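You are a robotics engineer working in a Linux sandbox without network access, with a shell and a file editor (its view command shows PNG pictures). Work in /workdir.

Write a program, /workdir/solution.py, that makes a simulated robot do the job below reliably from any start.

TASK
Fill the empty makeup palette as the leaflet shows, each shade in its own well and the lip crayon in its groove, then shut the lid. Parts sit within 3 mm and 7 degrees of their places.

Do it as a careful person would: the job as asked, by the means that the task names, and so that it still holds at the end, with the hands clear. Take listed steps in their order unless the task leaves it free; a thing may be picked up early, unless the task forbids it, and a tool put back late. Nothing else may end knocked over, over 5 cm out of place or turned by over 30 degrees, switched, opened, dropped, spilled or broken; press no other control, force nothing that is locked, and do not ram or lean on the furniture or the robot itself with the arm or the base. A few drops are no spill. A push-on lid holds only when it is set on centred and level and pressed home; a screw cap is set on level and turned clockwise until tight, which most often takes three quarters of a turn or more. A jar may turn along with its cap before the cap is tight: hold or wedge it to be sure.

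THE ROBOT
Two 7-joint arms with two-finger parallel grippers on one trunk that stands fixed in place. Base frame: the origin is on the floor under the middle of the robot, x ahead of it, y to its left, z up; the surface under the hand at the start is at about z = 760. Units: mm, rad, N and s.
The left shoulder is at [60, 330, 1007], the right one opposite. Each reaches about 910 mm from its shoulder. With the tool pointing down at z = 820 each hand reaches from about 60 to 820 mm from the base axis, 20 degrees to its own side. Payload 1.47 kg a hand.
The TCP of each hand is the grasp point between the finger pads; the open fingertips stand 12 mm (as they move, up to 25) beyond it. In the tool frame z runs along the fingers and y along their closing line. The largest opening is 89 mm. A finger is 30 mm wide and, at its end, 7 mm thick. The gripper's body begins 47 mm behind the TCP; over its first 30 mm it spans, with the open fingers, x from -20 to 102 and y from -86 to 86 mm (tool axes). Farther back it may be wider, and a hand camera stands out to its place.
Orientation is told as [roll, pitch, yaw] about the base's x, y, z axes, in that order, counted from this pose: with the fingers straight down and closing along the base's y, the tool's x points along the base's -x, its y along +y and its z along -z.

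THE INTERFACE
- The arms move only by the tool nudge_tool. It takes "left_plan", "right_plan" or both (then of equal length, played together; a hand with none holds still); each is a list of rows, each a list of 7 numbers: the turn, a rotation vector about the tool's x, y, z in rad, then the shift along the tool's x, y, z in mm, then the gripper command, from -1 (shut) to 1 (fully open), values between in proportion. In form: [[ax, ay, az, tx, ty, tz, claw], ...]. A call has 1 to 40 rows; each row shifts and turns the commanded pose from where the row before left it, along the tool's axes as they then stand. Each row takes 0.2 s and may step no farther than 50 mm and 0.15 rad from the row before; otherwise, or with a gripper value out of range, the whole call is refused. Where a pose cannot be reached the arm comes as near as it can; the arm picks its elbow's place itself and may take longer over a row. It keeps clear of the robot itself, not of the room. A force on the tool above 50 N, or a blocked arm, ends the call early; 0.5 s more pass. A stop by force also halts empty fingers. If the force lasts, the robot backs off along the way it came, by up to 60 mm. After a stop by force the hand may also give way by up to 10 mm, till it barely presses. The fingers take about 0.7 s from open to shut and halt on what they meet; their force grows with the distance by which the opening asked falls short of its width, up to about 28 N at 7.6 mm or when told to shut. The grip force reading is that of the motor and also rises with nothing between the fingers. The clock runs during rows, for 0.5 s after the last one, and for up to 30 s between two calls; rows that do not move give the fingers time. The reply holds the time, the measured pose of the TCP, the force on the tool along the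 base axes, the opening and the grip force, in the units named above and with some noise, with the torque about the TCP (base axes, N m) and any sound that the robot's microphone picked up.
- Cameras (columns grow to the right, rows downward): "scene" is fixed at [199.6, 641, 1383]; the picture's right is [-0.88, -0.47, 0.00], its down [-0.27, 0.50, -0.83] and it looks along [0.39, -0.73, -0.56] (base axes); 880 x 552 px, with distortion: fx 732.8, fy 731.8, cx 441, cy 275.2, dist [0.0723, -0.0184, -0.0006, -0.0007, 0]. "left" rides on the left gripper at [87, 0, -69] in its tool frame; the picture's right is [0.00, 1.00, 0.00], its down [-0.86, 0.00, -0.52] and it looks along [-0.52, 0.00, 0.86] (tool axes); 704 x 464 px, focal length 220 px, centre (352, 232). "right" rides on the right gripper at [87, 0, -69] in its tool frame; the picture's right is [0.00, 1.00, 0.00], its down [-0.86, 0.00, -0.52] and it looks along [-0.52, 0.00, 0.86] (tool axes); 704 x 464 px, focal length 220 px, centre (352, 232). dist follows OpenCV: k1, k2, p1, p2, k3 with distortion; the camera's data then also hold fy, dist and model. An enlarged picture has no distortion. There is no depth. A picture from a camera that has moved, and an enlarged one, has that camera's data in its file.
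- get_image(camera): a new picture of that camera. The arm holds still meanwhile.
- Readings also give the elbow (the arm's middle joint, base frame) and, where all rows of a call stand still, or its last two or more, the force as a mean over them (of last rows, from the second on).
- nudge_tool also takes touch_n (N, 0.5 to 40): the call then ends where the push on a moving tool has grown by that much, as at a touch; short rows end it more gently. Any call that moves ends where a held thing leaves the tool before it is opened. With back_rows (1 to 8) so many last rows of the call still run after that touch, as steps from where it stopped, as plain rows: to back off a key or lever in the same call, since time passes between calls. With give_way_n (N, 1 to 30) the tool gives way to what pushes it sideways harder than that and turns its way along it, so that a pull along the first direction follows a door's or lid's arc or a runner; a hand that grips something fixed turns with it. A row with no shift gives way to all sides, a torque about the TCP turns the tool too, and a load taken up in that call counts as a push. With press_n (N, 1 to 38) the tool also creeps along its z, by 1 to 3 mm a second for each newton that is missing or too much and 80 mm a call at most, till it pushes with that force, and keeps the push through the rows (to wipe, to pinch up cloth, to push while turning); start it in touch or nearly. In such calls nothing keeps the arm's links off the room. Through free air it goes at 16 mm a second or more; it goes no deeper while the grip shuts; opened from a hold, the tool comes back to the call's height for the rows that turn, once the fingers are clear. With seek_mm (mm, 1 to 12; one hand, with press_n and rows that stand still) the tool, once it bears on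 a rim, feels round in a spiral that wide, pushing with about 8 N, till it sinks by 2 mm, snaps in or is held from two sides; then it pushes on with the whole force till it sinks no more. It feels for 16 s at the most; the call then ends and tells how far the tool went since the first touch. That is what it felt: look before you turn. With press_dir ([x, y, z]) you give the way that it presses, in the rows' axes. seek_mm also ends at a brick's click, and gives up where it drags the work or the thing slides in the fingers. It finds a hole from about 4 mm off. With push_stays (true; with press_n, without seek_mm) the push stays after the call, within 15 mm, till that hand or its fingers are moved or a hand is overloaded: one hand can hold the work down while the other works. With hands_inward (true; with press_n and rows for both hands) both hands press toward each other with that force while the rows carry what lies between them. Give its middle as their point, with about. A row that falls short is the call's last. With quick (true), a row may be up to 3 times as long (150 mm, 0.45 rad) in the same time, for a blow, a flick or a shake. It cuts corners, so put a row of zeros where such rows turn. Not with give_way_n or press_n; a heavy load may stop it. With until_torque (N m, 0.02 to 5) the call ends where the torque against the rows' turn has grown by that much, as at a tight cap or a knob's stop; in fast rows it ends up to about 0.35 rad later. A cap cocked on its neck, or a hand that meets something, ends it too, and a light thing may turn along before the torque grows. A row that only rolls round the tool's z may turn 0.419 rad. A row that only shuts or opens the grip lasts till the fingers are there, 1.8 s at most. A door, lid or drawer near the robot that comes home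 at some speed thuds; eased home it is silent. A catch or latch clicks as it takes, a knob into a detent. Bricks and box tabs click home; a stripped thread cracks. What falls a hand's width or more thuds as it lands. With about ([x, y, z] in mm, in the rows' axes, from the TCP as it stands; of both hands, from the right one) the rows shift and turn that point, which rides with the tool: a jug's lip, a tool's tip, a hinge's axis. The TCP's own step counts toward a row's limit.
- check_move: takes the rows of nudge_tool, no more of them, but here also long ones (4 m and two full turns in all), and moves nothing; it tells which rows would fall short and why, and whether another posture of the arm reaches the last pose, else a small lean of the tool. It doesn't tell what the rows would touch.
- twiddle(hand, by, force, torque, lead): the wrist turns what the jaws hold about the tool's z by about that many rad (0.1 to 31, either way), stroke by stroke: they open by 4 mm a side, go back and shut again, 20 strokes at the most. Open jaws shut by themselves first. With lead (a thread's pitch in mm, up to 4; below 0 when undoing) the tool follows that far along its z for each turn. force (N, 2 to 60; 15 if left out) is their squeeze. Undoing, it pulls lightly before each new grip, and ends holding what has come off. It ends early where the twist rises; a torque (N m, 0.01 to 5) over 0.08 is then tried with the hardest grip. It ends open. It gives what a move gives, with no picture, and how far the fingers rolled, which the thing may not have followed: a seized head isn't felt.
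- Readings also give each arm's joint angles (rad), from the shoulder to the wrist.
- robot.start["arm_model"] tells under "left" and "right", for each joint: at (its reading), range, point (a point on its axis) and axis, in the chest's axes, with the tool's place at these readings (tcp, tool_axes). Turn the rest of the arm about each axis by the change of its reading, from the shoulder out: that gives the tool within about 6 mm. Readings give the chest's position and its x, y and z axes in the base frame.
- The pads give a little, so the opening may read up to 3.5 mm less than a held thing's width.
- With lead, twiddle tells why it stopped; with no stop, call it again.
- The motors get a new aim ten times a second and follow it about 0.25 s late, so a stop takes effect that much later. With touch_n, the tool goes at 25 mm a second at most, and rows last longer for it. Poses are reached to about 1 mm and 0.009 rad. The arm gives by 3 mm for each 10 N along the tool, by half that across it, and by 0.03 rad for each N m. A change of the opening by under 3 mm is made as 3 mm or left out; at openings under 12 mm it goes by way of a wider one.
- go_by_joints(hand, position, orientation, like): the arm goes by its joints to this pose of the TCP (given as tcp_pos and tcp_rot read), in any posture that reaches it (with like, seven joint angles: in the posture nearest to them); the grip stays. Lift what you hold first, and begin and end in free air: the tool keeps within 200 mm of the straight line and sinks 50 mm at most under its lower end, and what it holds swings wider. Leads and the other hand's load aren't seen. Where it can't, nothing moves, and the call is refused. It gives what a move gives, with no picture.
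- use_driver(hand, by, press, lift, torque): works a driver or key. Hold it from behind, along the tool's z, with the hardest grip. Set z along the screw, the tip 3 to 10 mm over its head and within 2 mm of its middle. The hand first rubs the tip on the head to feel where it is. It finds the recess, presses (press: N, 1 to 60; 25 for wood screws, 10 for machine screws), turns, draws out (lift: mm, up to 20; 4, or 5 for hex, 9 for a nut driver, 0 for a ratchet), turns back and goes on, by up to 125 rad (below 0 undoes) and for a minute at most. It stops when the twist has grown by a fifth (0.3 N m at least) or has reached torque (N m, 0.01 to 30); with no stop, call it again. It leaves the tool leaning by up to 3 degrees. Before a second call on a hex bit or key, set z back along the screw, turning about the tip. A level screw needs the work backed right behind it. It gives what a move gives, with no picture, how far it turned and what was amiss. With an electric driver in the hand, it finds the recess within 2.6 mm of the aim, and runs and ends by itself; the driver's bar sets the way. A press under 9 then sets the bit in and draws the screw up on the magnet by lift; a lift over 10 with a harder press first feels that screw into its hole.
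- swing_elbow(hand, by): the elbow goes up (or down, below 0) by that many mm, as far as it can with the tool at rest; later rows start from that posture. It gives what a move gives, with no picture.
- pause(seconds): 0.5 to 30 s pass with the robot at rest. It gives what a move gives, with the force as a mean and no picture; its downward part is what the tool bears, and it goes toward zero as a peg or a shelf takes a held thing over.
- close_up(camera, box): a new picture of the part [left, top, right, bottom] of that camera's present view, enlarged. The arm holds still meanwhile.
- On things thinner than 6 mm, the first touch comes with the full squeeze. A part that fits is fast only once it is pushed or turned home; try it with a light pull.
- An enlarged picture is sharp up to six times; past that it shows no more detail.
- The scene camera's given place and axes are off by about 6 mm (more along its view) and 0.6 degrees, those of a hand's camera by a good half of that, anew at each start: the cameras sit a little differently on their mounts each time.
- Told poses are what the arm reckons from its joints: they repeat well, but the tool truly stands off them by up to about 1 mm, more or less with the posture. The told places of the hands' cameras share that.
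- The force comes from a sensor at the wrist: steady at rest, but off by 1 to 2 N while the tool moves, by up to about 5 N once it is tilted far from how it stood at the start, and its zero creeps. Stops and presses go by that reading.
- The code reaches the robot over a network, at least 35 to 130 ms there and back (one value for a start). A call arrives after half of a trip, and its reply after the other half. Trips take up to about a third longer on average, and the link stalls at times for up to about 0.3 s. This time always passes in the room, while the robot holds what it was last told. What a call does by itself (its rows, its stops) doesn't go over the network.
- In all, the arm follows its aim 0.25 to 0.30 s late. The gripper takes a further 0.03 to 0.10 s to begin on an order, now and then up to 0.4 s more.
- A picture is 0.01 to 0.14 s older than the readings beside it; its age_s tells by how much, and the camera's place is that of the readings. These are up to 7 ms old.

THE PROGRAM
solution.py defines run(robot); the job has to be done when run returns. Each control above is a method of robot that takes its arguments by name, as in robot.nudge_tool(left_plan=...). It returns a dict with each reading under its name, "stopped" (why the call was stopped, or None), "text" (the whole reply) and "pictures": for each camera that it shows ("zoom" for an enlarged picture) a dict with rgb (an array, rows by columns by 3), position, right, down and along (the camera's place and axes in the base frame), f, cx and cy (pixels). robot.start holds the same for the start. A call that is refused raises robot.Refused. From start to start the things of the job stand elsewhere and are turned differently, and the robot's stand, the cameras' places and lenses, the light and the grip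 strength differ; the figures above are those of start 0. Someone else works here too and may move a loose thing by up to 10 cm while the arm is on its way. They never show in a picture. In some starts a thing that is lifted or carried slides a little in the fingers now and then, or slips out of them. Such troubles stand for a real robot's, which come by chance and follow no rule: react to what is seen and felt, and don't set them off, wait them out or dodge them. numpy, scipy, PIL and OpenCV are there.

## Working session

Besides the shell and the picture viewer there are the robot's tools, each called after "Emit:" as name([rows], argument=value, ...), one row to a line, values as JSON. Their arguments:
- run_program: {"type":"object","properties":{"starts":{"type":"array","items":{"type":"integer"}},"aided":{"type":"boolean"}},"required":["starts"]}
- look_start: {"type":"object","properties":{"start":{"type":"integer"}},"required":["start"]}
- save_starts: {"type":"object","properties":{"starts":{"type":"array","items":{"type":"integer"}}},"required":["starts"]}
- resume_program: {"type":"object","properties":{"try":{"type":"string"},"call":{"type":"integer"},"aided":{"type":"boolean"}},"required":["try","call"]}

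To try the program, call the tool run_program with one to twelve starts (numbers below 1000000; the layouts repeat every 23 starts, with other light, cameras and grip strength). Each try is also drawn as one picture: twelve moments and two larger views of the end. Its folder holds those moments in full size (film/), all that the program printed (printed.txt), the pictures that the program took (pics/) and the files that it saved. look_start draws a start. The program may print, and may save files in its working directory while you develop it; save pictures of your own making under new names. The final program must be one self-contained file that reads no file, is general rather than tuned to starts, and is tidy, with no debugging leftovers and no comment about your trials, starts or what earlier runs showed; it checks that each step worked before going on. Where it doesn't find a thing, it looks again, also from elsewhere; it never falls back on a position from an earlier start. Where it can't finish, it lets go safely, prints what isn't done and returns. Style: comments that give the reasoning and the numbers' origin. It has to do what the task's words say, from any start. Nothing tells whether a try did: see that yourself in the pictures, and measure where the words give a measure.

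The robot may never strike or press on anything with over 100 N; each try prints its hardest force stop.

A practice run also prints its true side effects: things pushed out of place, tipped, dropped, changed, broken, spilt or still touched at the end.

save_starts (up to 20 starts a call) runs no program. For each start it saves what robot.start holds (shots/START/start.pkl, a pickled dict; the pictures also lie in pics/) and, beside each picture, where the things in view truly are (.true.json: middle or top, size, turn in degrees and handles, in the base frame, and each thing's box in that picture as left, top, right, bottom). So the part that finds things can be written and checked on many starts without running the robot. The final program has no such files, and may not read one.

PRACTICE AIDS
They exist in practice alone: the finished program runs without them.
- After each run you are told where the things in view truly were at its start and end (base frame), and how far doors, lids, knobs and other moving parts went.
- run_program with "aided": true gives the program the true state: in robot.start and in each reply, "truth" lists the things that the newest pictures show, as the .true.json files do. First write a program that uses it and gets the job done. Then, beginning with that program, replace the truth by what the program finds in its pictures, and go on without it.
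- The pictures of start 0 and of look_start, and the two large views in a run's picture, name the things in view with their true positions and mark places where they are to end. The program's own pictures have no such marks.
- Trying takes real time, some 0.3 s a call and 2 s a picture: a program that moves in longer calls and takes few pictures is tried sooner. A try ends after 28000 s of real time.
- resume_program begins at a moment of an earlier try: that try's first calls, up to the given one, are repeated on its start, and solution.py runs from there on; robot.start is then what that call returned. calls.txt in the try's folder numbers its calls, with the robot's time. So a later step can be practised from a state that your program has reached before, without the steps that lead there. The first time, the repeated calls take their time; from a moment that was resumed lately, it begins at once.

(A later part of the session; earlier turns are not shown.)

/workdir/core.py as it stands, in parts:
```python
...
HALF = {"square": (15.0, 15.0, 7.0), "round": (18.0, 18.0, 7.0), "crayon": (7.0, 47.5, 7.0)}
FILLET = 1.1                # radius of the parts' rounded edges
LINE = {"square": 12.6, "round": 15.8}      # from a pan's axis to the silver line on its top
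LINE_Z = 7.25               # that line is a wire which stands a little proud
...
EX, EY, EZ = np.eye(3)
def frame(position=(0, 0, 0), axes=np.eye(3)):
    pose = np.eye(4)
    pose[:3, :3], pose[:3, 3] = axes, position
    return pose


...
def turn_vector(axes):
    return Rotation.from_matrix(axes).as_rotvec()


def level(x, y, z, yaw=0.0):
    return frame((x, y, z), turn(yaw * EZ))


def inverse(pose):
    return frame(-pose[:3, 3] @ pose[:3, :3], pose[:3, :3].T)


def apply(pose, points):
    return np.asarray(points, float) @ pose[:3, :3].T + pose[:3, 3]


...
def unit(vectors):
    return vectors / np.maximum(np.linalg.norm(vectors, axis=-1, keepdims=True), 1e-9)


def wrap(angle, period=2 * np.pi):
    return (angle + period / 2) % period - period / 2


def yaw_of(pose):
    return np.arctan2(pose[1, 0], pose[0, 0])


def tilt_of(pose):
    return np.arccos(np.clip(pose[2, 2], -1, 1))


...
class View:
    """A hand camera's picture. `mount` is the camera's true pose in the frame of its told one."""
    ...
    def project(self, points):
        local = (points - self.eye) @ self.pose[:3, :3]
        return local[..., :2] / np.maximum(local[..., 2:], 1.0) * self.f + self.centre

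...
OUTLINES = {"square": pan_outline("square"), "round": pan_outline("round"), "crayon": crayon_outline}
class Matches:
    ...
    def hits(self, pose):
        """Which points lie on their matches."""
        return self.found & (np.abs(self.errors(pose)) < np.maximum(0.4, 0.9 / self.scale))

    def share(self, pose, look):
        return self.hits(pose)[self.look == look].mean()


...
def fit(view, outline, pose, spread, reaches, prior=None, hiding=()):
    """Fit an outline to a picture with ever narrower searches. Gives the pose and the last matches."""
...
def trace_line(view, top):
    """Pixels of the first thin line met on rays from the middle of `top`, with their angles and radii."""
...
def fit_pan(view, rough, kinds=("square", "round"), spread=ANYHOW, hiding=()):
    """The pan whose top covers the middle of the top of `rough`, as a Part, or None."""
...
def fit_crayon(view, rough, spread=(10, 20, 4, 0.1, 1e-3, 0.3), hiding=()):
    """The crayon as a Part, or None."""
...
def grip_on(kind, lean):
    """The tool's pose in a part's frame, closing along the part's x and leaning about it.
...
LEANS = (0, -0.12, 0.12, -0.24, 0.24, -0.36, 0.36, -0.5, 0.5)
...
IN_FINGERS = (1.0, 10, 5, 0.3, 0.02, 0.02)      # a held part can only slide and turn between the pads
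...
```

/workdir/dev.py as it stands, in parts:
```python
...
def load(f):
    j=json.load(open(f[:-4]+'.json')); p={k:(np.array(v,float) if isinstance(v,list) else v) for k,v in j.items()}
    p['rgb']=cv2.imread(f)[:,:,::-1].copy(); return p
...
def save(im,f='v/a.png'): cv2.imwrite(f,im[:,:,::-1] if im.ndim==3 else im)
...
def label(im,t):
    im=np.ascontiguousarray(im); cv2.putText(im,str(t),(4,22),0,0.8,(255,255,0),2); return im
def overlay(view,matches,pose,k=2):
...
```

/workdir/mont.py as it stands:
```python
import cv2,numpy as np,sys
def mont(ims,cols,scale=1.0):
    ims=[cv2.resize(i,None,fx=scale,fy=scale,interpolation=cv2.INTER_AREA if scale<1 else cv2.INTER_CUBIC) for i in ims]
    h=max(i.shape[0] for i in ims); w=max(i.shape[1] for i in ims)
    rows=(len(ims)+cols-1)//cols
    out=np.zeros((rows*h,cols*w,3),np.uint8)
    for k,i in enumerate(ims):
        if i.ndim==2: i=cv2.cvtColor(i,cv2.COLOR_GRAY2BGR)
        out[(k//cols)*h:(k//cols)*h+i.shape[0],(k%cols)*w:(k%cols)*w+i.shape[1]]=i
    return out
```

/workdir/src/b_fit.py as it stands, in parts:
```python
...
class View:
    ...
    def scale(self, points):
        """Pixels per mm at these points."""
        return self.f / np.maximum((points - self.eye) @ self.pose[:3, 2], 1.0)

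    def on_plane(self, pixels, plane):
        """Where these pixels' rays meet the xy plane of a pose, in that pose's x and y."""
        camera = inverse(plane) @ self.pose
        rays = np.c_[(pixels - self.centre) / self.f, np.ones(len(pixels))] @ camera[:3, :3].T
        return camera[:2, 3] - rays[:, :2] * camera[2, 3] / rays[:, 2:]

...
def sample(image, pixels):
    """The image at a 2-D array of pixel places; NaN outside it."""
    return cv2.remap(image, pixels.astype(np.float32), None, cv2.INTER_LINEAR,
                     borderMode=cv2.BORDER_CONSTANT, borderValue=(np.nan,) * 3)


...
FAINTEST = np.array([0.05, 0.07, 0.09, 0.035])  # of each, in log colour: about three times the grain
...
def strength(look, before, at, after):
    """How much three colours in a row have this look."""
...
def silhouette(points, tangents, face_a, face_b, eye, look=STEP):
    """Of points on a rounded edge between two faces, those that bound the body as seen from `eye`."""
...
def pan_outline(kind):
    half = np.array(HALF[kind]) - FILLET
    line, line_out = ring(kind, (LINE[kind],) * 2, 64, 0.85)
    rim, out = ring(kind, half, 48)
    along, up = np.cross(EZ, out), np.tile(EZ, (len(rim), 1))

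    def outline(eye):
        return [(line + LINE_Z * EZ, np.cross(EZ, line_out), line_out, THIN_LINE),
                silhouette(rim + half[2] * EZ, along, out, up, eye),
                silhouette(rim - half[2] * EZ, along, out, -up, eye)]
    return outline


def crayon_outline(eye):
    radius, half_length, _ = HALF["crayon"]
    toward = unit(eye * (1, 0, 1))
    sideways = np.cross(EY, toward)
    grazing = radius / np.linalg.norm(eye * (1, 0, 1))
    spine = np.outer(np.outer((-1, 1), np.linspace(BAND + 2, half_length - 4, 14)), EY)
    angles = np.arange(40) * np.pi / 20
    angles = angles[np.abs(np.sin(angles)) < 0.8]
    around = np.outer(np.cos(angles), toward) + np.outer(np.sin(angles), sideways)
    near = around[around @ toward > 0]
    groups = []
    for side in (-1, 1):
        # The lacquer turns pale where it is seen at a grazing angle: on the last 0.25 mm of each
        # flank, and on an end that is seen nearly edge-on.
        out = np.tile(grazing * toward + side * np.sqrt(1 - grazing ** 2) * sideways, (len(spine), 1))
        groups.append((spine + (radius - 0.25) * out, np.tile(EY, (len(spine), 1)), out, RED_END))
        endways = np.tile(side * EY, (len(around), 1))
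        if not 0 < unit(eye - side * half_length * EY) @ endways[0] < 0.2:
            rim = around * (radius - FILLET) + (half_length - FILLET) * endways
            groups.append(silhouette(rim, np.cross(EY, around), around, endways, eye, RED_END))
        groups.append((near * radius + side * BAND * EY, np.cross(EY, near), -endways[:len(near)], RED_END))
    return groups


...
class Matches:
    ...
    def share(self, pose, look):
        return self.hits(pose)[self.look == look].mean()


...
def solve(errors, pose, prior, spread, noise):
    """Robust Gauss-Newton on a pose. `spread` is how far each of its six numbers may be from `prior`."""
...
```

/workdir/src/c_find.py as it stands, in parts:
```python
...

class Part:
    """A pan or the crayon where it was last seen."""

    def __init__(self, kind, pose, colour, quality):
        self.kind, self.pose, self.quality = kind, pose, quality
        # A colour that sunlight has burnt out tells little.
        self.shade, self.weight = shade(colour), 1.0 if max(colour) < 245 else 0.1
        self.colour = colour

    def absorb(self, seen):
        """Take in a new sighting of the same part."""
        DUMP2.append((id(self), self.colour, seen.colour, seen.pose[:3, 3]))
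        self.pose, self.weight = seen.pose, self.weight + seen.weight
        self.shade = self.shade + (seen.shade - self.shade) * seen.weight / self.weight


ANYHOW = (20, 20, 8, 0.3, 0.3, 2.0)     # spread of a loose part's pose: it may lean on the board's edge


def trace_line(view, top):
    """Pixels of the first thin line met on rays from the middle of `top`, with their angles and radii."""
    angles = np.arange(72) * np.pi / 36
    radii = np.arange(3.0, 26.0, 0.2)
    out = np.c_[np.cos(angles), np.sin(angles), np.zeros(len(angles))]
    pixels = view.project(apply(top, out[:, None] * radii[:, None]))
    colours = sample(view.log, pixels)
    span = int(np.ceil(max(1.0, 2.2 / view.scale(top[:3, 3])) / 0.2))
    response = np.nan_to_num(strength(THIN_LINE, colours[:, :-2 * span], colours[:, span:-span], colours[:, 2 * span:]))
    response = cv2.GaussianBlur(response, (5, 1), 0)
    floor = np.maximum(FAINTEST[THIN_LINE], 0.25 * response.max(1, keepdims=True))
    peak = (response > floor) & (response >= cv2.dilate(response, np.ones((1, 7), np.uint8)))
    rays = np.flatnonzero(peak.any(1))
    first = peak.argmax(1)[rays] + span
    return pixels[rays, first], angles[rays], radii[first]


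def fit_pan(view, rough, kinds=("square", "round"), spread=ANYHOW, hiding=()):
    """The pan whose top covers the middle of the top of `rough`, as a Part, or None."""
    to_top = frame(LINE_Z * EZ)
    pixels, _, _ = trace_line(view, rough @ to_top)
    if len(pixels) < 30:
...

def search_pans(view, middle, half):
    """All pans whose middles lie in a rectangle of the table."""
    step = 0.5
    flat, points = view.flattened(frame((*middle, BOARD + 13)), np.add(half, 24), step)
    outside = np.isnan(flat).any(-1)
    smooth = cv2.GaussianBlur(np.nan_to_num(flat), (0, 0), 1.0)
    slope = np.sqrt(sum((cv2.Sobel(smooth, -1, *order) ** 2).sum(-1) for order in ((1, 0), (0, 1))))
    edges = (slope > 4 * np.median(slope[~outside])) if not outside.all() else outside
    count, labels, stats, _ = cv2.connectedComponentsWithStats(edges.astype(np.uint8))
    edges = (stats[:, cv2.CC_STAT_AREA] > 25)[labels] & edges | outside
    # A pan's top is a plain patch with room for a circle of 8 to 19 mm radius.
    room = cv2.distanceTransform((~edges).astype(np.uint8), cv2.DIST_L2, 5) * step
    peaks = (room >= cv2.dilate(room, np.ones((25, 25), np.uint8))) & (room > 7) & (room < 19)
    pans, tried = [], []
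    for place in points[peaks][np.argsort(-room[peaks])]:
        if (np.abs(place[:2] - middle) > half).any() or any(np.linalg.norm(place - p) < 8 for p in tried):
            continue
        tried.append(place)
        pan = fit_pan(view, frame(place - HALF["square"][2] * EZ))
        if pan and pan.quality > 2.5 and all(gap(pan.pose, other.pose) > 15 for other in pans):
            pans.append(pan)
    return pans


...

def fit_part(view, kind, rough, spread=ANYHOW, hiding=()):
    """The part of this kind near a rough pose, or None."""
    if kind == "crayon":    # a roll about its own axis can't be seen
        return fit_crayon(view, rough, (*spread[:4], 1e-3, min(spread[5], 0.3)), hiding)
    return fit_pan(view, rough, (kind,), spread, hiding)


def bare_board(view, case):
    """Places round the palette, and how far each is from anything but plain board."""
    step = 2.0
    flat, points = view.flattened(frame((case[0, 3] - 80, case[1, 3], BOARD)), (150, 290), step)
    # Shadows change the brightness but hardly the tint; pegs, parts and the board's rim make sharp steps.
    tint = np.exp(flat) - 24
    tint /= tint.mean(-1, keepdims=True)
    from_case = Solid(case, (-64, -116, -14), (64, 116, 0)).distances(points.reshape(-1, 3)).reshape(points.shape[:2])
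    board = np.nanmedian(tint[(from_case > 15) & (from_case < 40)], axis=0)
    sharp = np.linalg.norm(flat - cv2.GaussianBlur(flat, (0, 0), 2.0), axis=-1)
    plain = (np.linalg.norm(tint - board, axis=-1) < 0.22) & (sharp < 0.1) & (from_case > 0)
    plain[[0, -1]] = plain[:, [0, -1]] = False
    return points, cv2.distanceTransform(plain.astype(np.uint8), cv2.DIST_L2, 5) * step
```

```bash
cd /workdir; for s in 1 4 2; do echo "== $s"; cat runs/019_start$s/printed.txt | python3 -c "
import sys,re
w=None
out=''
for l in sys.stdin:
    l=re.sub(r'\s+',' ',l.strip())
    if l.startswith('well'): w=l.split()[1]
    if l.startswith('take'): h=l.split()[1][0]
    if l.startswith('held'): out=f'w{w} {h} '
    if l.startswith('case') and out: out+=l[4:]+' '
    if l.startswith('in '): out+='RIM ' if l.split()[-1][0]=='T' else 'ok  '
    if l.startswith('seat '): print(out,l); out=''
"; done; grep -n "moment" runs/019_start4/calls.txt | head -2; head -c 600 runs/019_start4/calls.txt
```

```text
== 1
w0 r  [-0.85 -0.29 0.8 ] [ 0.06 -0.04 0.07] RIM  [ 0.05 -0.27 0.74] [ 0.01 -0.05 0.02]  seat [-0.24 0.51 0.28] 0.26 2.91
w2 r  [0.03 0.06 0.47] [-0.04 -0.02 -0.02] RIM  [1.2 1.27 0.6 ] [-0.06 -0.02 0.33]  seat [ 0.02 -0.44 -0.03] 0.23 2.89
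w3 l  [ 1.25 -0.21 0.45] [-0.05 -0.04 0.02] ok   [-0.19 0.05 0.38] [-0.07 0.01 -0.01]  seat [-0.67 0.18 0.76] 1.38 2.97
w4 r  [-0.73 0.67 0.77] [ 0.02 0.02 -0.02] RIM  [1.11 0.41 1.04] [ 0.04 0.05 -0.7 ]  seat [0.48 0.49 0.62] 0.23 3.0
w5 r  [0.4 0.81 0.23] [-0.15 0. -0. ] ok   [-0.06 -0.11 0.18] [-0.14 0.02 0.01]  seat [-0.15 0.62 0.64] 0.38 2.97
w6 l  [ 1.03 -0.79 0.53] [0.05 0.06 0.04] ok   [-0.17 0.05 0.54] [0.04 0.07 0. ]  seat [ 0.17 0.49 -0.45] 0.43 3.0
w7 r  [-0.98 0.73 0.2 ] [-0.12 0.07 -0.24] ok   [6.29 1.32 0.15] [0. 0.05 0.64]  seat [0.68 0.02 0.27] 0.55 2.69
w8 l  [ 0.38 -1.5 0.26] [-0.05 -0. 0.32] ok   [0.88 0.3 0.08] [-0.02 0.01 -0.43]  seat [-0.25 0.42 0.66] 0.47 2.56
== 4
w0 r  [ 0.81 -1.02 0.45] [0.05 0.04 0.15] RIM  [-0.29 0.35 0.19] [ 0.05 0.09 -0.04]  seat [-0.17 0.39 -0.11] 1.24 2.86
w1 r  [-0.17 0.19 -0. ] [0.05 0.02 0.12] RIM  [-0.08 -0.18 0.15] [ 0.04 0.04 -0.01]  seat [-0.08 0.48 -0.01] 0.35 2.89
w2 r  [ 0.23 -0.2 0.28] [-0.07 0.04 0. ] RIM  [ 2.44 -0.68 -0.01] [-0.07 0.06 0.31]  seat [-0.03 0.04 0.38] 0.86 2.78
w3 l  [-1.25 1.76 0.32] [-0.06 -0.01 -0.16] ok   [0.17 0.09 0.4 ] [-0.05 -0. -0.07]  seat [-0.03 0.58 -0.02] 0.62 2.97
w4 r  [ 1.07 -1.67 0.32] [-0.03 0.11 0.18] RIM  [2.16 1.04 0.41] [ 0.01 0.12 -0.37]  seat [-0.23 -0.57 0.11] 1.01 3.0
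w5 r  [ 1.05 -0.02 0.14] [ 0.11 -0.07 0.06] ok   [-0.02 -0.07 -0.07] [ 0.04 -0.07 -0.13]  seat [-0.04 -0.09 -0.28] 0.33 3.0
w6 r  [ 0.25 -0.7 0.15] [0.02 0.13 0.07] RIM  [1.55 1.01 0.09] [0.03 0.12 0.27]  seat [-0.12 -0.09 -0.32] 0.27 3.0
w7 r  [ 0.15 -0.48 -0.08] [-0.08 0.13 0. ] RIM  [-0.22 0.07 0.11] [-0.11 0.11 -0.05]  seat [ 1.02 0.76 -0.15] 0.89 2.97
w8 l  [-1.37 2.27 0.21] [-0.05 -0. -0.04] RIM  [ 2.13 -3.83 0.07] [-0. 0.01 0.47]  seat [0.18 0.94 0.05] 0.78 2.67
== 2
w0 l  [0.15 0.8 0.47] [-0.03 0.01 -0.04] ok   [ 0.14 -0.03 0.14] [-0.06 -0.03 0.03]  seat [-0.95 -1.98 12.58] 38.36 1.84
w0 l  [-0.12 0.13 0.28] [-0.03 -0.01 -0. ] ok   [0.17 0.24 0.5 ] [-0.05 -0.04 0.02]  seat [-0.75 2.01 11.27] 35.87 1.84
w0 l  [-0.12 0.16 0.25] [-0.03 0. 0.04] ok   [0.23 0.14 0.32] [-0.04 -0.04 -0. ]  seat [-0.62 -0.14 0.45] 0.06 3.0
w1 l  [-0.27 -0.23 0.07] [-0.04 -0.08 0.07] ok   [0.24 0.01 0.12] [-0.05 -0.07 -0.01]  seat [-0.85 0.48 0.76] 0.19 3.0
w2 l  [-0.37 -0.12 -0.1 ] [-0.11 -0.03 -0.05] ok   [ 0.11 0.12 -0.13] [-0.13 -0.03 0.03]  seat [-1.12 -0.01 1.15] 0.17 3.0
w3 l  [-0.11 -0.31 -0.01] [-0.08 -0.04 0.02] ok   [-0.21 0.19 -0.16] [-0.05 -0.03 -0.06]  seat [-1.1 -0.17 1.17] 0.12 3.0
w4 r  [-0.28 -0.05 0.18] [0.04 0.05 0.31] ok   [-0.19 0.23 0.4 ] [ 0.12 0.05 -0.18]  seat [-0.07 -0.52 0.08] 0.23 3.0
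w5 l  [-0.01 -1.34 0.31] [ 0.06 0.01 -0.08] ok   [ 0.07 -0.29 0.5 ] [ 0.16 0.01 -0.11]  seat [-0.22 0.05 -0.37] 0.3 2.69
w6 r  [-0.18 1.03 0.07] [-0.07 0. 0.02] RIM  [0.48 0.63 0.04] [-0.13 -0.01 -0.06]  seat [-0.54 -0.4 0.36] 0.21 3.0
w7 l  [ 0.02 -0.39 0.44] [-0.03 0.04 -0.11] RIM  [-4.36 1.15 0.37] [-0.03 0.06 -0.38]  seat [-0.27 0.49 0.51] 0.65 2.78
w8 l  [-0.3 0.02 0.18] [-0.04 -0.01 0.13] ok   [ 0.6 -0.02 -0.07] [ 0.01 0.02 -0.13]  seat [-0.86 0.36 0.34] 0.15 3.0
w9 r  [-0.57 -0.31 0.34] [-0.06 0.07 0.11] ok   [-0.52 -0.08 0.07] [-0.01 0.05 -0.09]  seat [ 0.6 -0.12 0.19] 0.3 2.81
1 3.8 s nudge_tool
2 6.2 s nudge_tool
3 6.3 s close_up
4 8.2 s nudge_tool
5 8.3 s close_up
6 11.7 s nudge_tool
7 11.8 s close_up
8 15.7 s nudge_tool
9 17.0 s swing_elbow
10 19.8 s nudge_tool
11 19.9 s close_up
12 21.7 s nudge_tool
13 21.8 s close_up
14 25.3 s nudge_tool
15 25.4 s close_up
16 28.9 s nudge_tool
17 28.9 s close_up
18 29.4 s close_up
19 31.0 s nudge_tool
20 31.1 s close_up
21 33.4 s nudge_tool
22 33.4 s close_up
23 35.4 s nudge_tool
24 35.5 s close_up
25 37.5 s nudge_tool
26 37.6 s close_up
27 39.7 s nudge_tool
28 39.8 s close_up
29 41.8 s nudge_tool
30 41.9 s close_up
31 43.9 s n
```

```bash
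cd /workdir; cat > picat.py <<'E'
"""list zoom pictures with their position/time so they can be tied to printed lines"""
import sys,glob,json,numpy as np
d=sorted(glob.glob('runs/'+sys.argv[1]+'*'))[-1]
fs=sorted(glob.glob(d+'/pics/*_zoom.json'),key=lambda f:int(f.split('/')[-1].split('_')[0]))
cl=[l.split() for l in open(d+'/calls.txt') if 'close_up' in l]
t0,t1=float(sys.argv[2]),float(sys.argv[3])
for f,c in zip(fs,cl):
    if t0<=float(c[1])<=t1:
        j=json.load(open(f)); print(f.split('/')[-1].split('_')[0],'call',c[0],'t',c[1],np.round(j['position']),round(j['f']/220,1))
E
python3 picat.py 019_start1 407 450; echo; python3 picat.py 019_start1 467 490; echo; python3 picat.py 019_start1 101 120; echo; python3 picat.py 019_start1 651 675; echo;  python3 picat.py 019_start3 279 320; grep -A6 "^well [67] " runs/019_start2/printed.txt | grep "^well"
```

```text
266 call 229 t 407.4 [773. -62. 936.] 2.4
270 call 233 t 415.0 [ 463. -289.  880.] 3.5
278 call 240 t 424.9 [ 719. -117.  878.] 2.4
286 call 248 t 444.1 [ 713. -130.  871.] 2.4

304 call 265 t 467.4 [753.  27. 906.] 2.4
308 call 268 t 475.4 [ 677. -242.  918.] 3.5
315 call 275 t 485.3 [776.  60. 918.] 2.4

085 call 70 t 101.0 [ 746. -145.  927.] 2.4
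088 call 72 t 107.1 [ 525.  -56. 1067.] 1.2
093 call 76 t 117.7 [599.  57. 936.] 3.5

412 call 366 t 651.5 [ 586.  -67. 1052.] 1.5
414 call 368 t 653.6 [ 518.  -62. 1071.] 1.1
417 call 371 t 663.2 [459.  32. 893.] 1.8
420 call 374 t 672.3 [ 466.   22. 1033.] 3.3

230 call 196 t 279.7 [717.  77. 896.] 2.4
232 call 198 t 284.0 [650. 199. 901.] 3.5
239 call 204 t 292.2 [627. -53. 896.] 2.4
248 call 212 t 310.2 [619. -64. 881.] 2.4
well 6 [397.37 138.74 771.56] [-0.02  0.15] 2.0 323.6 305.9
well 7 [419.3   -5.05 771.66] [0.04 0.07] 3.0 326.6 355.8
```

```bash
cd /workdir; python3 - <<'E'
import cv2,glob
from mont import mont
ims=[]
for r,n in ((1,278),(3,239),(3,248),(1,315),(1,93),(1,417)):
    i=cv2.imread(f'runs/019_start{r}/pics/{n:03d}_zoom.png')[::-1,::-1].copy()
    cv2.putText(i,f'{r}/{n}',(5,20),0,0.6,(0,255,255),2); ims.append(i)
cv2.imwrite('v/a.png',mont(ims,2,1))
E
```

```text
(no output)
```

View /workdir/v/a.png

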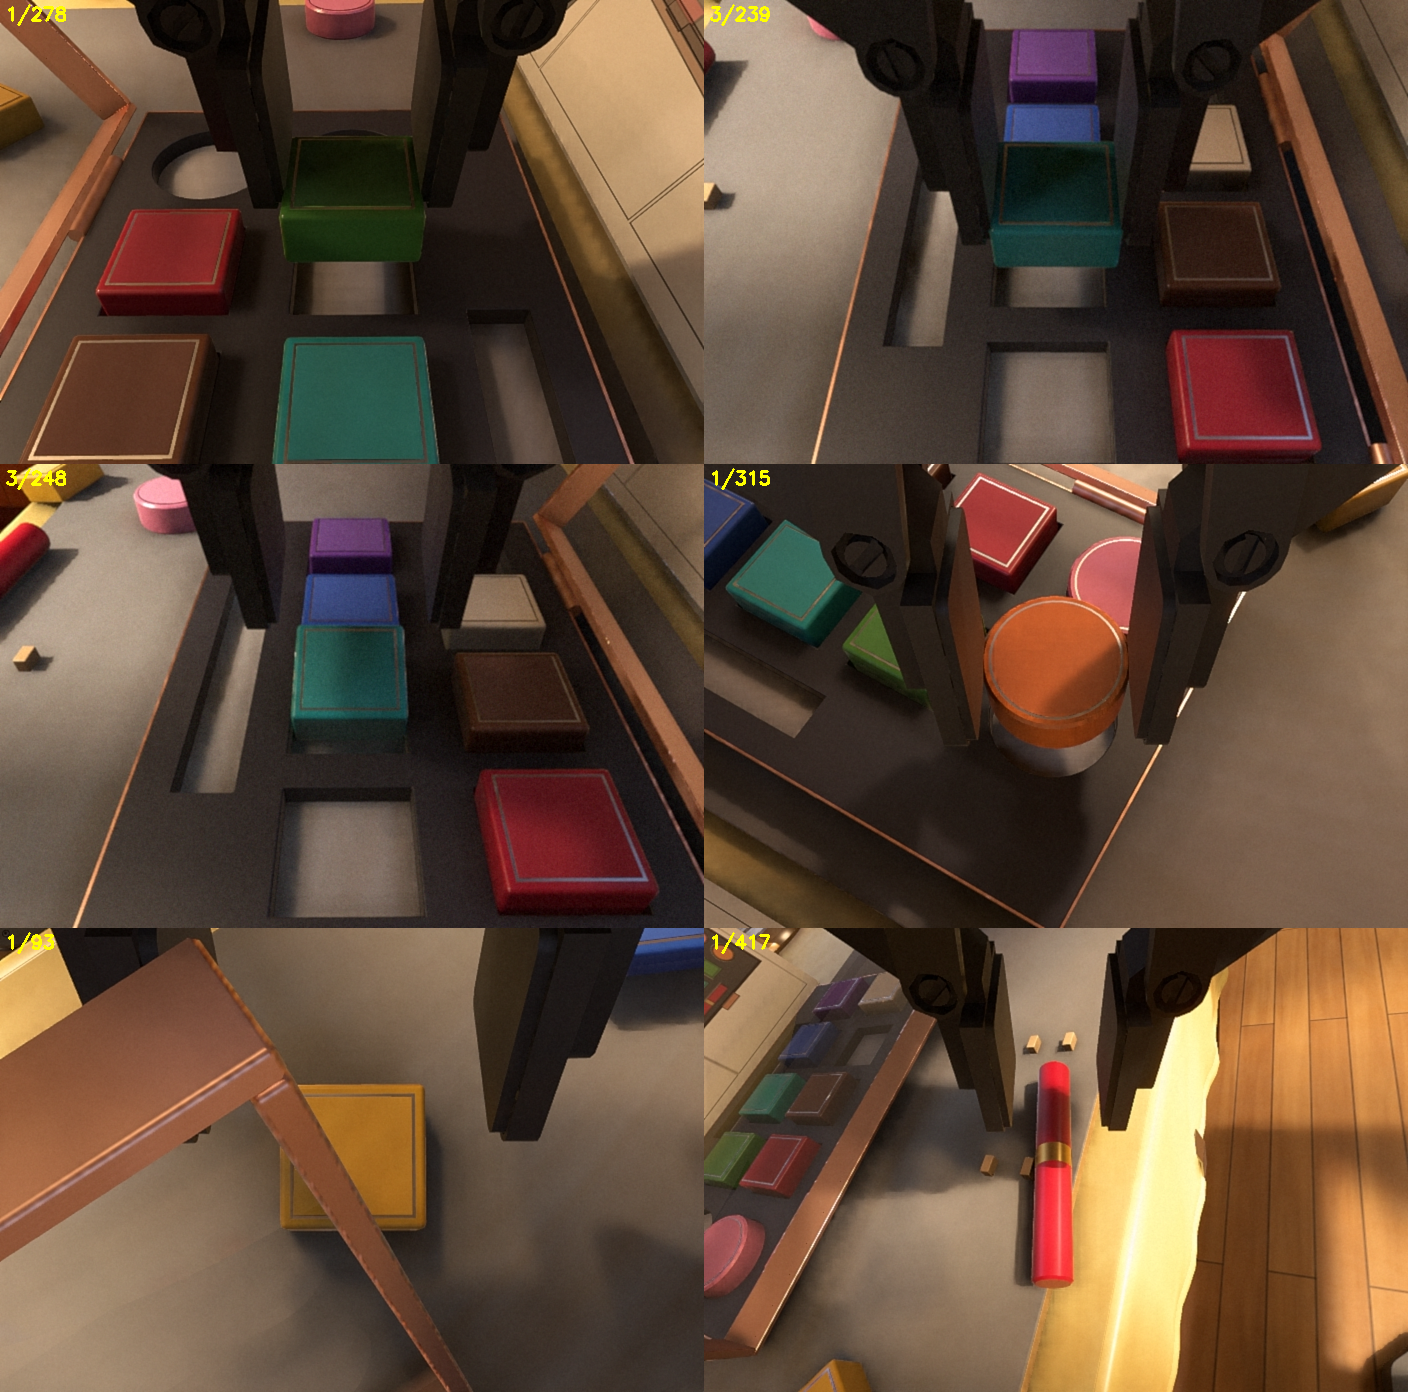

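```bash
cd /workdir; cat > t_a.py <<'E'
from dev import *
from core import *
import core
np.set_printoptions(suppress=True,precision=2,linewidth=200)
CAM=frame((87,0,-69),Rotation.from_matrix(np.array([[0,1,0],[-.857,0,-.515],[-.515,0,.857]]).T).as_matrix())
ims=[]
for r,n,h in ((1,278,'right'),(3,239,'left')):
    d=pickle.load(open(f'runs/019_start{r}/dump.pkl','rb'))
    v=View(load(f'runs/019_start{r}/pics/{n}_zoom.png'),d['mounts'][h])
    tool=v.told@inverse(CAM)
    lean=min(LEANS,key=lambda l:tilt_of(tool@inverse(grip_on('square',l))))
    rough=tool@inverse(grip_on('square',lean))
    px,a,rr=trace_line(v,rough@frame(LINE_Z*EZ))
    p=fit_pan(v,rough,('square',),IN_FINGERS)
    print(n,lean,p and ((inverse(rough)@p.pose)[:3,3],np.degrees(tilt_of(p.pose)),p.quality))
    pose,m=fit(v,OUTLINES['square'],rough,IN_FINGERS,(3,2,1.2,.8,.6))
    print('  direct',(inverse(rough)@pose)[:3,3],np.degrees(tilt_of(pose)),m.share(pose,THIN_LINE),m.share(pose,STEP))
    im=v.rgb.astype(np.uint8).copy(); im=cv2.resize(im,None,fx=4,fy=4,interpolation=cv2.INTER_CUBIC)
    for q in px: cv2.circle(im,tuple(np.round((q+.5)*4-.5).astype(int).tolist()),2,(255,0,0),-1)
    c=((v.project(rough[:3,3])+.5)*4).astype(int)
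    g=lambda i:(255*(i/255.)**.6).astype(np.uint8)
    ims.append(g(im[c[1]-330:c[1]+330,c[0]-330:c[0]+330][::-1,::-1]))
    o=overlay(v,m,pose,4)[::-1,::-1]
    ims.append(g(o[c[1]-330:c[1]+330,c[0]-330:c[0]+330][::-1,::-1]))
save(mont(ims,2,0.9))
E
python3 t_a.py
```

```text
278 0.24 (array([ 0.23, -4.66,  0.19]), np.float64(9.685923400049811), np.float64(2.3125))
  direct [ 0.24 -0.84  0.23] 0.4661952090674188 0.875 0.9583333333333334
239 0 None
  direct [-1.14 -0.74 -0.34] 0.3419646199473186 0.78125 0.9583333333333334
```

View /workdir/v/a.png

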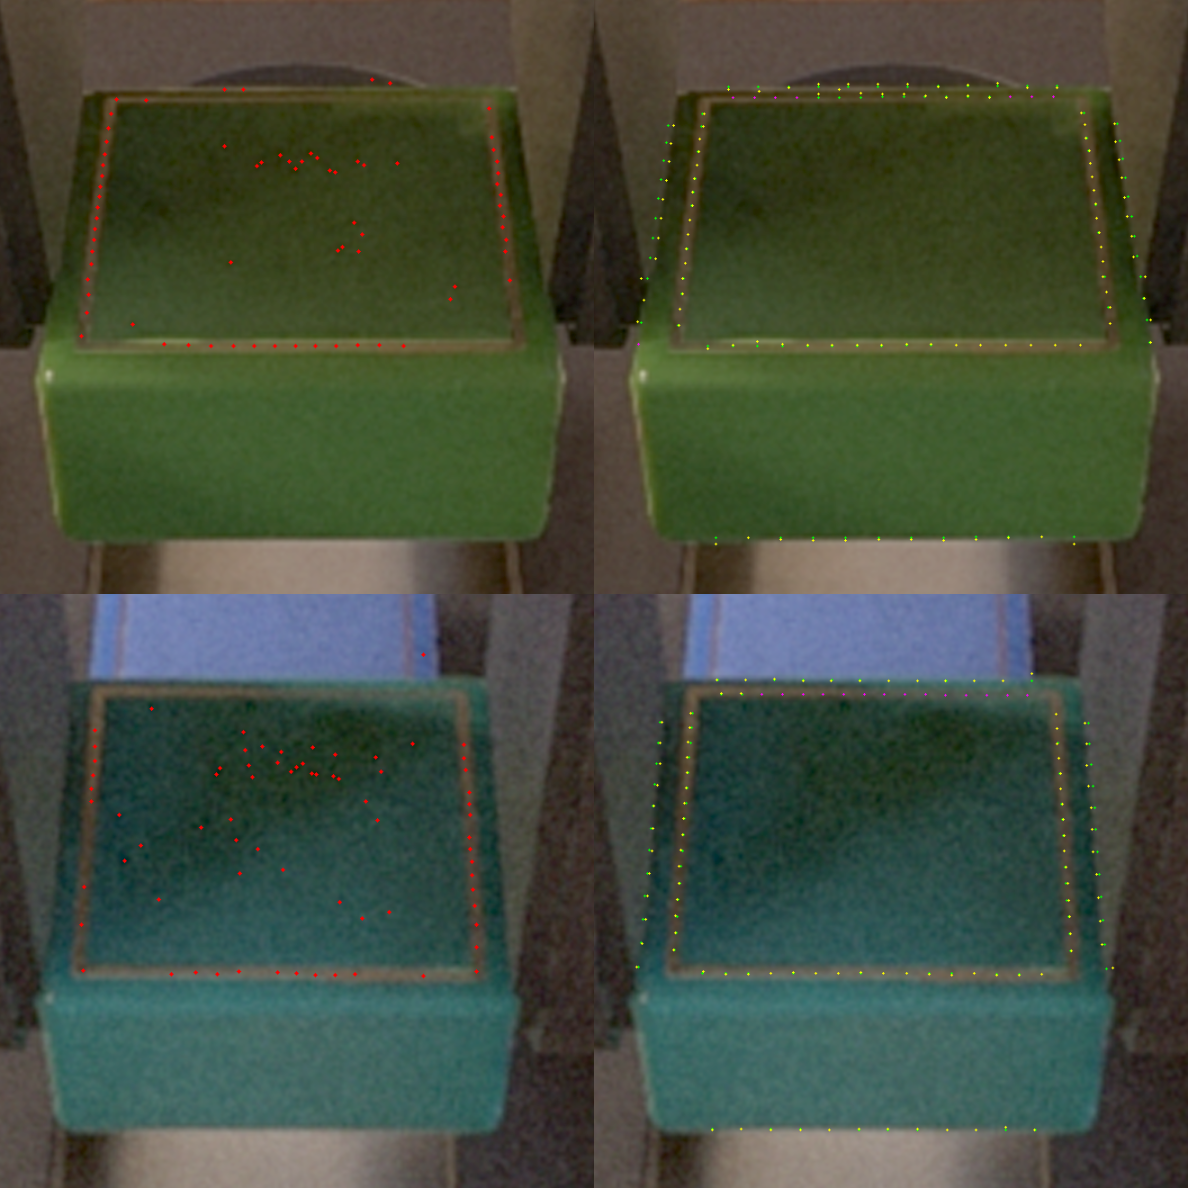

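```bash
cd /workdir; cat > t_a.py <<'E'
from dev import *
from core import *
import core
np.set_printoptions(suppress=True,precision=2,linewidth=200)
CAM=frame((87,0,-69),Rotation.from_matrix(np.array([[0,1,0],[-.857,0,-.515],[-.515,0,.857]]).T).as_matrix())
ims=[]
for r,n,h in ((1,417,'left'),):
    d=pickle.load(open(f'runs/019_start{r}/dump.pkl','rb'))
    v=View(load(f'runs/019_start{r}/pics/{n}_zoom.png'),d['mounts'][h])
    tool=v.told@inverse(CAM)
    rough=level(524.89,-38.24,772.59,yaw_of(tool)+np.pi/2)
    for sp in ((20,20,8,.3,1e-3,.3),(10,20,1,.02,1e-3,.3)):
        pose, m = fit(v, crayon_outline, rough, (*sp[:3], 0.01, *sp[4:]), (7, 5, 3))
        print((inverse(rough)@pose)[:3,3])
        pose, m = fit(v, crayon_outline, pose, sp, (3, 2, 1.2, 0.8, 0.6), rough)
        print((inverse(rough)@pose)[:3,3],np.degrees(turn_vector((inverse(rough)@pose)[:3,:3])),m.hits(pose).mean())
        p=fit_crayon(v,rough,sp); print(p and p.quality)
        o=overlay(v,m,pose,4)[::-1,::-1]
        c=((v.project(rough[:3,3])+.5)*4).astype(int)
        ims.append(o[max(c[1]-560,0):c[1]+480,c[0]-200:c[0]+200][::-1,::-1])
save(mont(ims,2,1))
E
python3 t_a.py; grep -A4 "^well 10" runs/019_start[125]/printed.txt | grep -v "^--" | cut -d/ -f2,3 | cut -c1-170 | head -30
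```

```text
[-5.62 -2.13 -4.86]
[-5.82 -1.77 -5.44] [ 2.12 -0.   -0.88] 0.77
None
[-4.81 -3.68 -2.7 ]
[-4.   -5.86 -0.42] [ 0.25 -0.   -0.11] 0.8
2.4000000000000004
019_start1/printed.txt:well 10 [524.89 -38.24 772.59] [0. 0.] 1.0 471.1 651.5
019_start1/printed.txt-  direct 7.72 right 26.0
019_start1/printed.txt-  by spot 7.64 left [553.04 140.6  773.  ]
019_start1/printed.txt-  not there None
019_start1/printed.txt:well 10 [524.82 -38.13 772.37] [0. 0.] 1.0 675.8 678.8
019_start1/printed.txt-  direct 7.6 right 26.0
019_start1/printed.txt-  by spot 7.6 left [553.04 140.6  773.  ]
019_start1/printed.txt-  take right [526.26 -32.22 766.72] change [ 0.85  5.41 -6.24] [ 3.17 -0.   -0.01] 2.7
019_start1/printed.txt:well 10 [526.26 -32.22 766.72] [0. 0.] 2.0 675.8 695.2
019_start1/printed.txt-lid right [530.57 -57.44 901.69   0.     0.    -0.  ] [621.02 -58.47 936.8    0.     0.    -0.  ]
019_start1/printed.txt-  swung None [-0.4, 0.0, 0.0]
019_start1/printed.txt-  by spot 14.89 right [ 573.04 -169.4   773.  ]
019_start1/printed.txt-  take right [525.8  -40.8  769.16] change [2.83 8.02 2.74] [ 3.89  0.   -0.82] 2.61
019_start1/printed.txt:well 10 [525.8  -40.8  769.16] [0. 0.] 3.0 675.8 720.3
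019_start1/printed.txt-lid right [676.56 -59.1  934.77   0.     0.05  -0.11] [583.71 -58.05 920.44   0.     0.05  -0.11]
019_start1/printed.txt-  swung None [-0.2, 0.1, -0.4]
019_start1/printed.txt-  direct 8.83 right 26.0
019_start1/printed.txt-  by spot 8.96 left [553.04 140.6  773.  ]
019_start2/printed.txt:well 10 [ 371.16 -109.32  772.19] [0. 0.] 1.0 429.5 449.6
019_start2/printed.txt-  direct 2.91 left 26.0
019_start2/printed.txt-  not there 2.19
019_start2/printed.txt:well 10 [ 371.17 -109.38  772.22] [0. 0.] 1.0 464.3 472.1
019_start2/printed.txt-  direct 2.91 left 26.0
019_start2/printed.txt-  not there 2.16
019_start2/printed.txt:well 10 [ 371.18 -109.09  771.96] [0. 0.] 1.0 482.6 488.1
019_start2/printed.txt-  direct 2.91 right 26.0
019_start2/printed.txt-  take right [ 367.19 -114.34  766.01] change [ 0.49  6.64 -5.88] [ 2.74  0.   -0.88] 2.46
019_start2/printed.txt:well 10 [ 367.19 -114.34  766.01] [0. 0.] 2.0 482.6 492.7
019_start2/printed.txt-  direct 3.26 right 26.0
019_start2/printed.txt-  take right [ 370.43 -109.65  773.57] change [-0.07 -5.43  7.76] [-3.23  0.    0.52] 2.76
```

View /workdir/v/a.png

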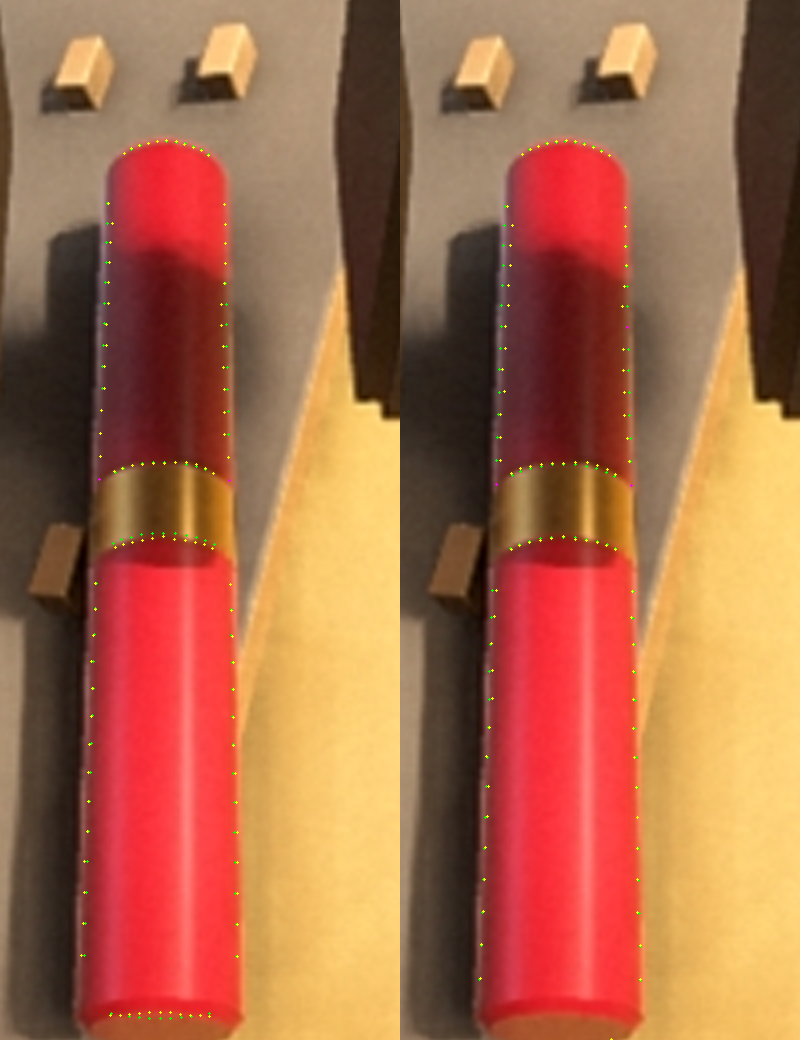

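```bash
cd /workdir; python3 - <<'E'
import re
def sub(f,a,b,n=1):
    s=open(f).read(); assert s.count(a)>=1,(f,a); open(f,'w').write(s.replace(a,b,n))
f='src/b_fit.py'
sub(f,'''    along, up = np.cross(EZ, out), np.tile(EZ, (len(rim), 1))

    def outline(eye):
        return [(line + LINE_Z * EZ, np.cross(EZ, line_out), line_out, THIN_LINE),
                silhouette(rim + half[2] * EZ, along, out, up, eye),
                silhouette(rim - half[2] * EZ, along, out, -up, eye)]
    return outline
''','''    along, up = np.cross(EZ, out), np.tile(EZ, (len(rim), 1))
    corners = np.array([(x, y, z) for x in (-1, 1) for y in (-1, 1) for z in np.linspace(-0.7, 0.7, 5)])

    def outline(eye):
        # Seen from low down, the far side of the line runs into the pan's edge.
        apart = (unit(eye - line) * line_out).sum(1) > -0.72
        groups = [(line[apart] + LINE_Z * EZ, np.cross(EZ, line_out[apart]), line_out[apart], THIN_LINE),
                  silhouette(rim + half[2] * EZ, along, out, up, eye),
                  silhouette(rim - half[2] * EZ, along, out, -up, eye)]
        if kind == "square":
            groups.append(silhouette(corners * half, up[:len(corners)], corners * EX, corners * EY, eye))
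        return groups
    return outline
''')
sub(f,'''        # The lacquer turns pale where it is seen at a grazing angle: on the last 0.25 mm of each
        # flank, and on an end that is seen nearly edge-on.
''','''        # The lacquer mirrors the table where it is seen at a grazing angle: on the last 0.25 mm of
        # each flank, and on an end's face, whose far edge then is a step of any colour.
''')
sub(f,'''        if not 0 < unit(eye - side * half_length * EY) @ endways[0] < 0.2:
            rim = around * (radius - FILLET) + (half_length - FILLET) * endways
            groups.append(silhouette(rim, np.cross(EY, around), around, endways, eye, RED_END))
''','''        facing = unit(eye - side * half_length * EY) @ endways[0]
        if not 0 < facing < 0.2:
            rim = around * (radius - FILLET) + (half_length - FILLET) * endways
            groups.append(silhouette(rim, np.cross(EY, around), around, endways, eye, STEP if facing > 0 else RED_END))
''')

f='src/c_find.py'
s=open(f).read()
a=s.index('class Part:'); b=s.index('def search_pans')
s=s[:a]+'''class Part:
    """A pan or the crayon where it was last seen. `quality` is 3 where all of its outline showed."""

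    def __init__(self, kind, pose, colour, quality):
        self.kind, self.pose, self.quality, self.colours = kind, pose, quality, [colour]

    def absorb(self, seen):
        """Take in a new sighting of the same part."""
        self.pose = seen.pose
        self.colours += seen.colours

    @property
    def burnt(self):
        """Whether it was seen only where sunlight burns its colour out."""
        return np.max(self.colours, axis=1).min() > 245

    @property
    def shade(self):
        return np.median([shade(colour) for colour in self.colours if self.burnt or max(colour) <= 245], axis=0)

    def may_be(self, other):
        return self.burnt or other.burnt or np.linalg.norm(self.shade - other.shade) < 0.5


ANYHOW = (20, 20, 8, 0.3, 0.3, 2.0)     # spread of a loose part's pose: it may lean on the board's edge
WELL_SEEN = 2.3     # wrong fits reach a quality of about 2


def trace_line(view, top):
    """Pixels of the first thin line met on rays from the middle of `top`, with their angles and radii."""
    angles = np.arange(72) * np.pi / 36
    radii = np.arange(3.0, 26.0, 0.2)
    out = np.c_[np.cos(angles), np.sin(angles), np.zeros(len(angles))]
    rays, beside = out[:, None] * radii[:, None], np.cross(EZ, out)[:, None]
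    pixels = view.project(apply(top, rays))
    colours = np.mean([sample(view.log, view.project(apply(top, rays + t * beside))) for t in (-0.5, 0, 0.5)], axis=0)
    span = int(np.ceil(max(1.0, 2.2 / view.scale(top[:3, 3])) / 0.2))
    response = np.nan_to_num(strength(THIN_LINE, colours[:, :-2 * span], colours[:, span:-span], colours[:, 2 * span:]))
    response = cv2.GaussianBlur(response, (5, 1), 0)
    grain = np.percentile(response[:, :15], 95)     # the rays' first 3 mm are plain
    floor = np.maximum(max(FAINTEST[THIN_LINE], 1.7 * grain), 0.25 * response.max(1, keepdims=True))
    peak = (response > floor) & (response >= cv2.dilate(response, np.ones((1, 7), np.uint8)))
    met = np.flatnonzero(peak.any(1))
    first = peak.argmax(1)[met] + span
    return pixels[met, first], angles[met], radii[first]


def fit_pan(view, kind, start, prior, spread, reaches, hiding):
    """The pan whose outline lies within reach of that of `start`, as a Part, or None."""
    pose, matches = fit(view, OUTLINES[kind], start, spread, reaches, prior, hiding)
    line, edge = matches.share(pose, THIN_LINE), matches.share(pose, STEP)
    if line < 0.6 or edge < 0.3:
        return None
    patch = np.stack(np.meshgrid(*[np.linspace(-9, 9, 10)] * 2, [LINE_Z]), -1)[:, :, 0]
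    colour = np.nanmedian(sample(view.rgb, view.project(apply(pose, patch))), axis=(0, 1))
    return Part(kind, pose, colour, 2 * line + edge)


def traced_pans(view, rough, kinds=("square", "round"), spread=ANYHOW, hiding=()):
    """The fits of each kind to a pan whose top covers the middle of the top of `rough`."""
    to_top = frame(LINE_Z * EZ)
    pixels, _, _ = trace_line(view, rough @ to_top)
    if len(pixels) < 30:
        return
    # Tracing again from the line's own middle spreads the points evenly round it.
    middle = np.percentile(view.on_plane(pixels, rough @ to_top), (12, 88), axis=0).mean(0)
    centred = rough @ frame((*middle, 0))
    pixels, angles, radii = trace_line(view, centred @ to_top)
    if len(pixels) < 30:
        return
    bulge = np.clip(radii - np.median(radii), -3, 3) @ np.exp(4j * angles)
    for kind in kinds:
        def errors(pose):
            at = view.on_plane(pixels, pose @ to_top)
            return (np.abs(at).max(1) if kind == "square" else np.linalg.norm(at, axis=1)) - LINE[kind]

        # A square's corners are where the traced line bulges.
        yaw = wrap(np.angle(bulge) / 4 + np.pi / 4, np.pi / 2) if kind == "square" and spread[5] > 0.5 else 0
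        prior, pose = rough @ level(0, 0, 0, yaw), centred @ level(0, 0, 0, yaw)
        free = (*spread[:5], spread[5] if kind == "square" else 1e-3)
        for noise in (1.5, 0.5):
            pose = solve(errors, pose, prior, free, noise)
        if (np.abs(errors(pose)) < 0.7).sum() >= 30:
            yield fit_pan(view, kind, pose, prior, free, (1.2, 0.8, 0.6), hiding)


def best_seen(fits):
    """The best of some fits, or None. A later one has to be clearly better than an earlier one."""
    best = None
    for seen in filter(None, fits):
        if seen.quality > (best.quality + 0.1 if best else WELL_SEEN):
            best = seen
    return best


'''+s[b:]
s=s.replace("pan = fit_pan(view, frame(place - HALF[\"square\"][2] * EZ))","pan = best_seen(traced_pans(view, frame(place - HALF[\"square\"][2] * EZ)))")
a=s.index('def fit_part'); b=s.index('def bare_board')
s=s[:a]+'''def fit_part(view, kind, rough, spread=ANYHOW, hiding=()):
    """The part of this kind near a rough pose, or None. It is first looked for just there, and at that tilt."""
    free = np.array(spread, float)
    free[{"crayon": 4, "round": 5, "square": []}[kind]] = 1e-3      # a turn about its own axis can't be seen
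    firm = np.minimum(free, (20, 20, 1.0, 0.01, 0.01, 0.1))
    if kind == "crayon":
        return best_seen(fit_crayon(view, rough, loose, hiding) for loose in (firm, np.minimum(free, 6 * firm)))
    start, _ = fit(view, OUTLINES[kind], rough, firm, (3, 2), hiding=hiding)
    return best_seen([fit_pan(view, kind, start, rough, free, (1.2, 0.8, 0.6), hiding),
                      fit_pan(view, kind, rough, rough, free, (5, 4, 3, 2, 1.2, 0.8, 0.6), hiding),
                      *traced_pans(view, rough, (kind,), spread, hiding)])


'''+s[b:]
open(f,'w').write(s)
sub('src/b_fit.py','''        return self.hits(pose)[self.look == look].mean()''','''        """The share of the points of this look that lie on their matches; a few hits don't count."""
        return self.hits(pose)[self.look == look].sum() / max((self.look == look).sum(), 16)''')
E
cat > t_lid.py <<'E'
from dev import *
ims=[]
for r,ks in ((0,(0,)),(4,(0,1,2)),(1,(1,)),(2,(0,))):
    d=pickle.load(open(f'runs/019_start{r}/dump.pkl','rb'))
    for k in ks:
        ims.append(label(d['lids'][k][0][::-1,::-1],f"{r} {np.degrees(d['lids'][k][-1]):.0f}"))
save(mont(ims,2,0.9))
E
python3 t_lid.py; grep -h -o '"now": [0-9.]*' shots/*/pics/*.true.json | sort | uniq -c
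```

```text
     63 "now": 120.0
```

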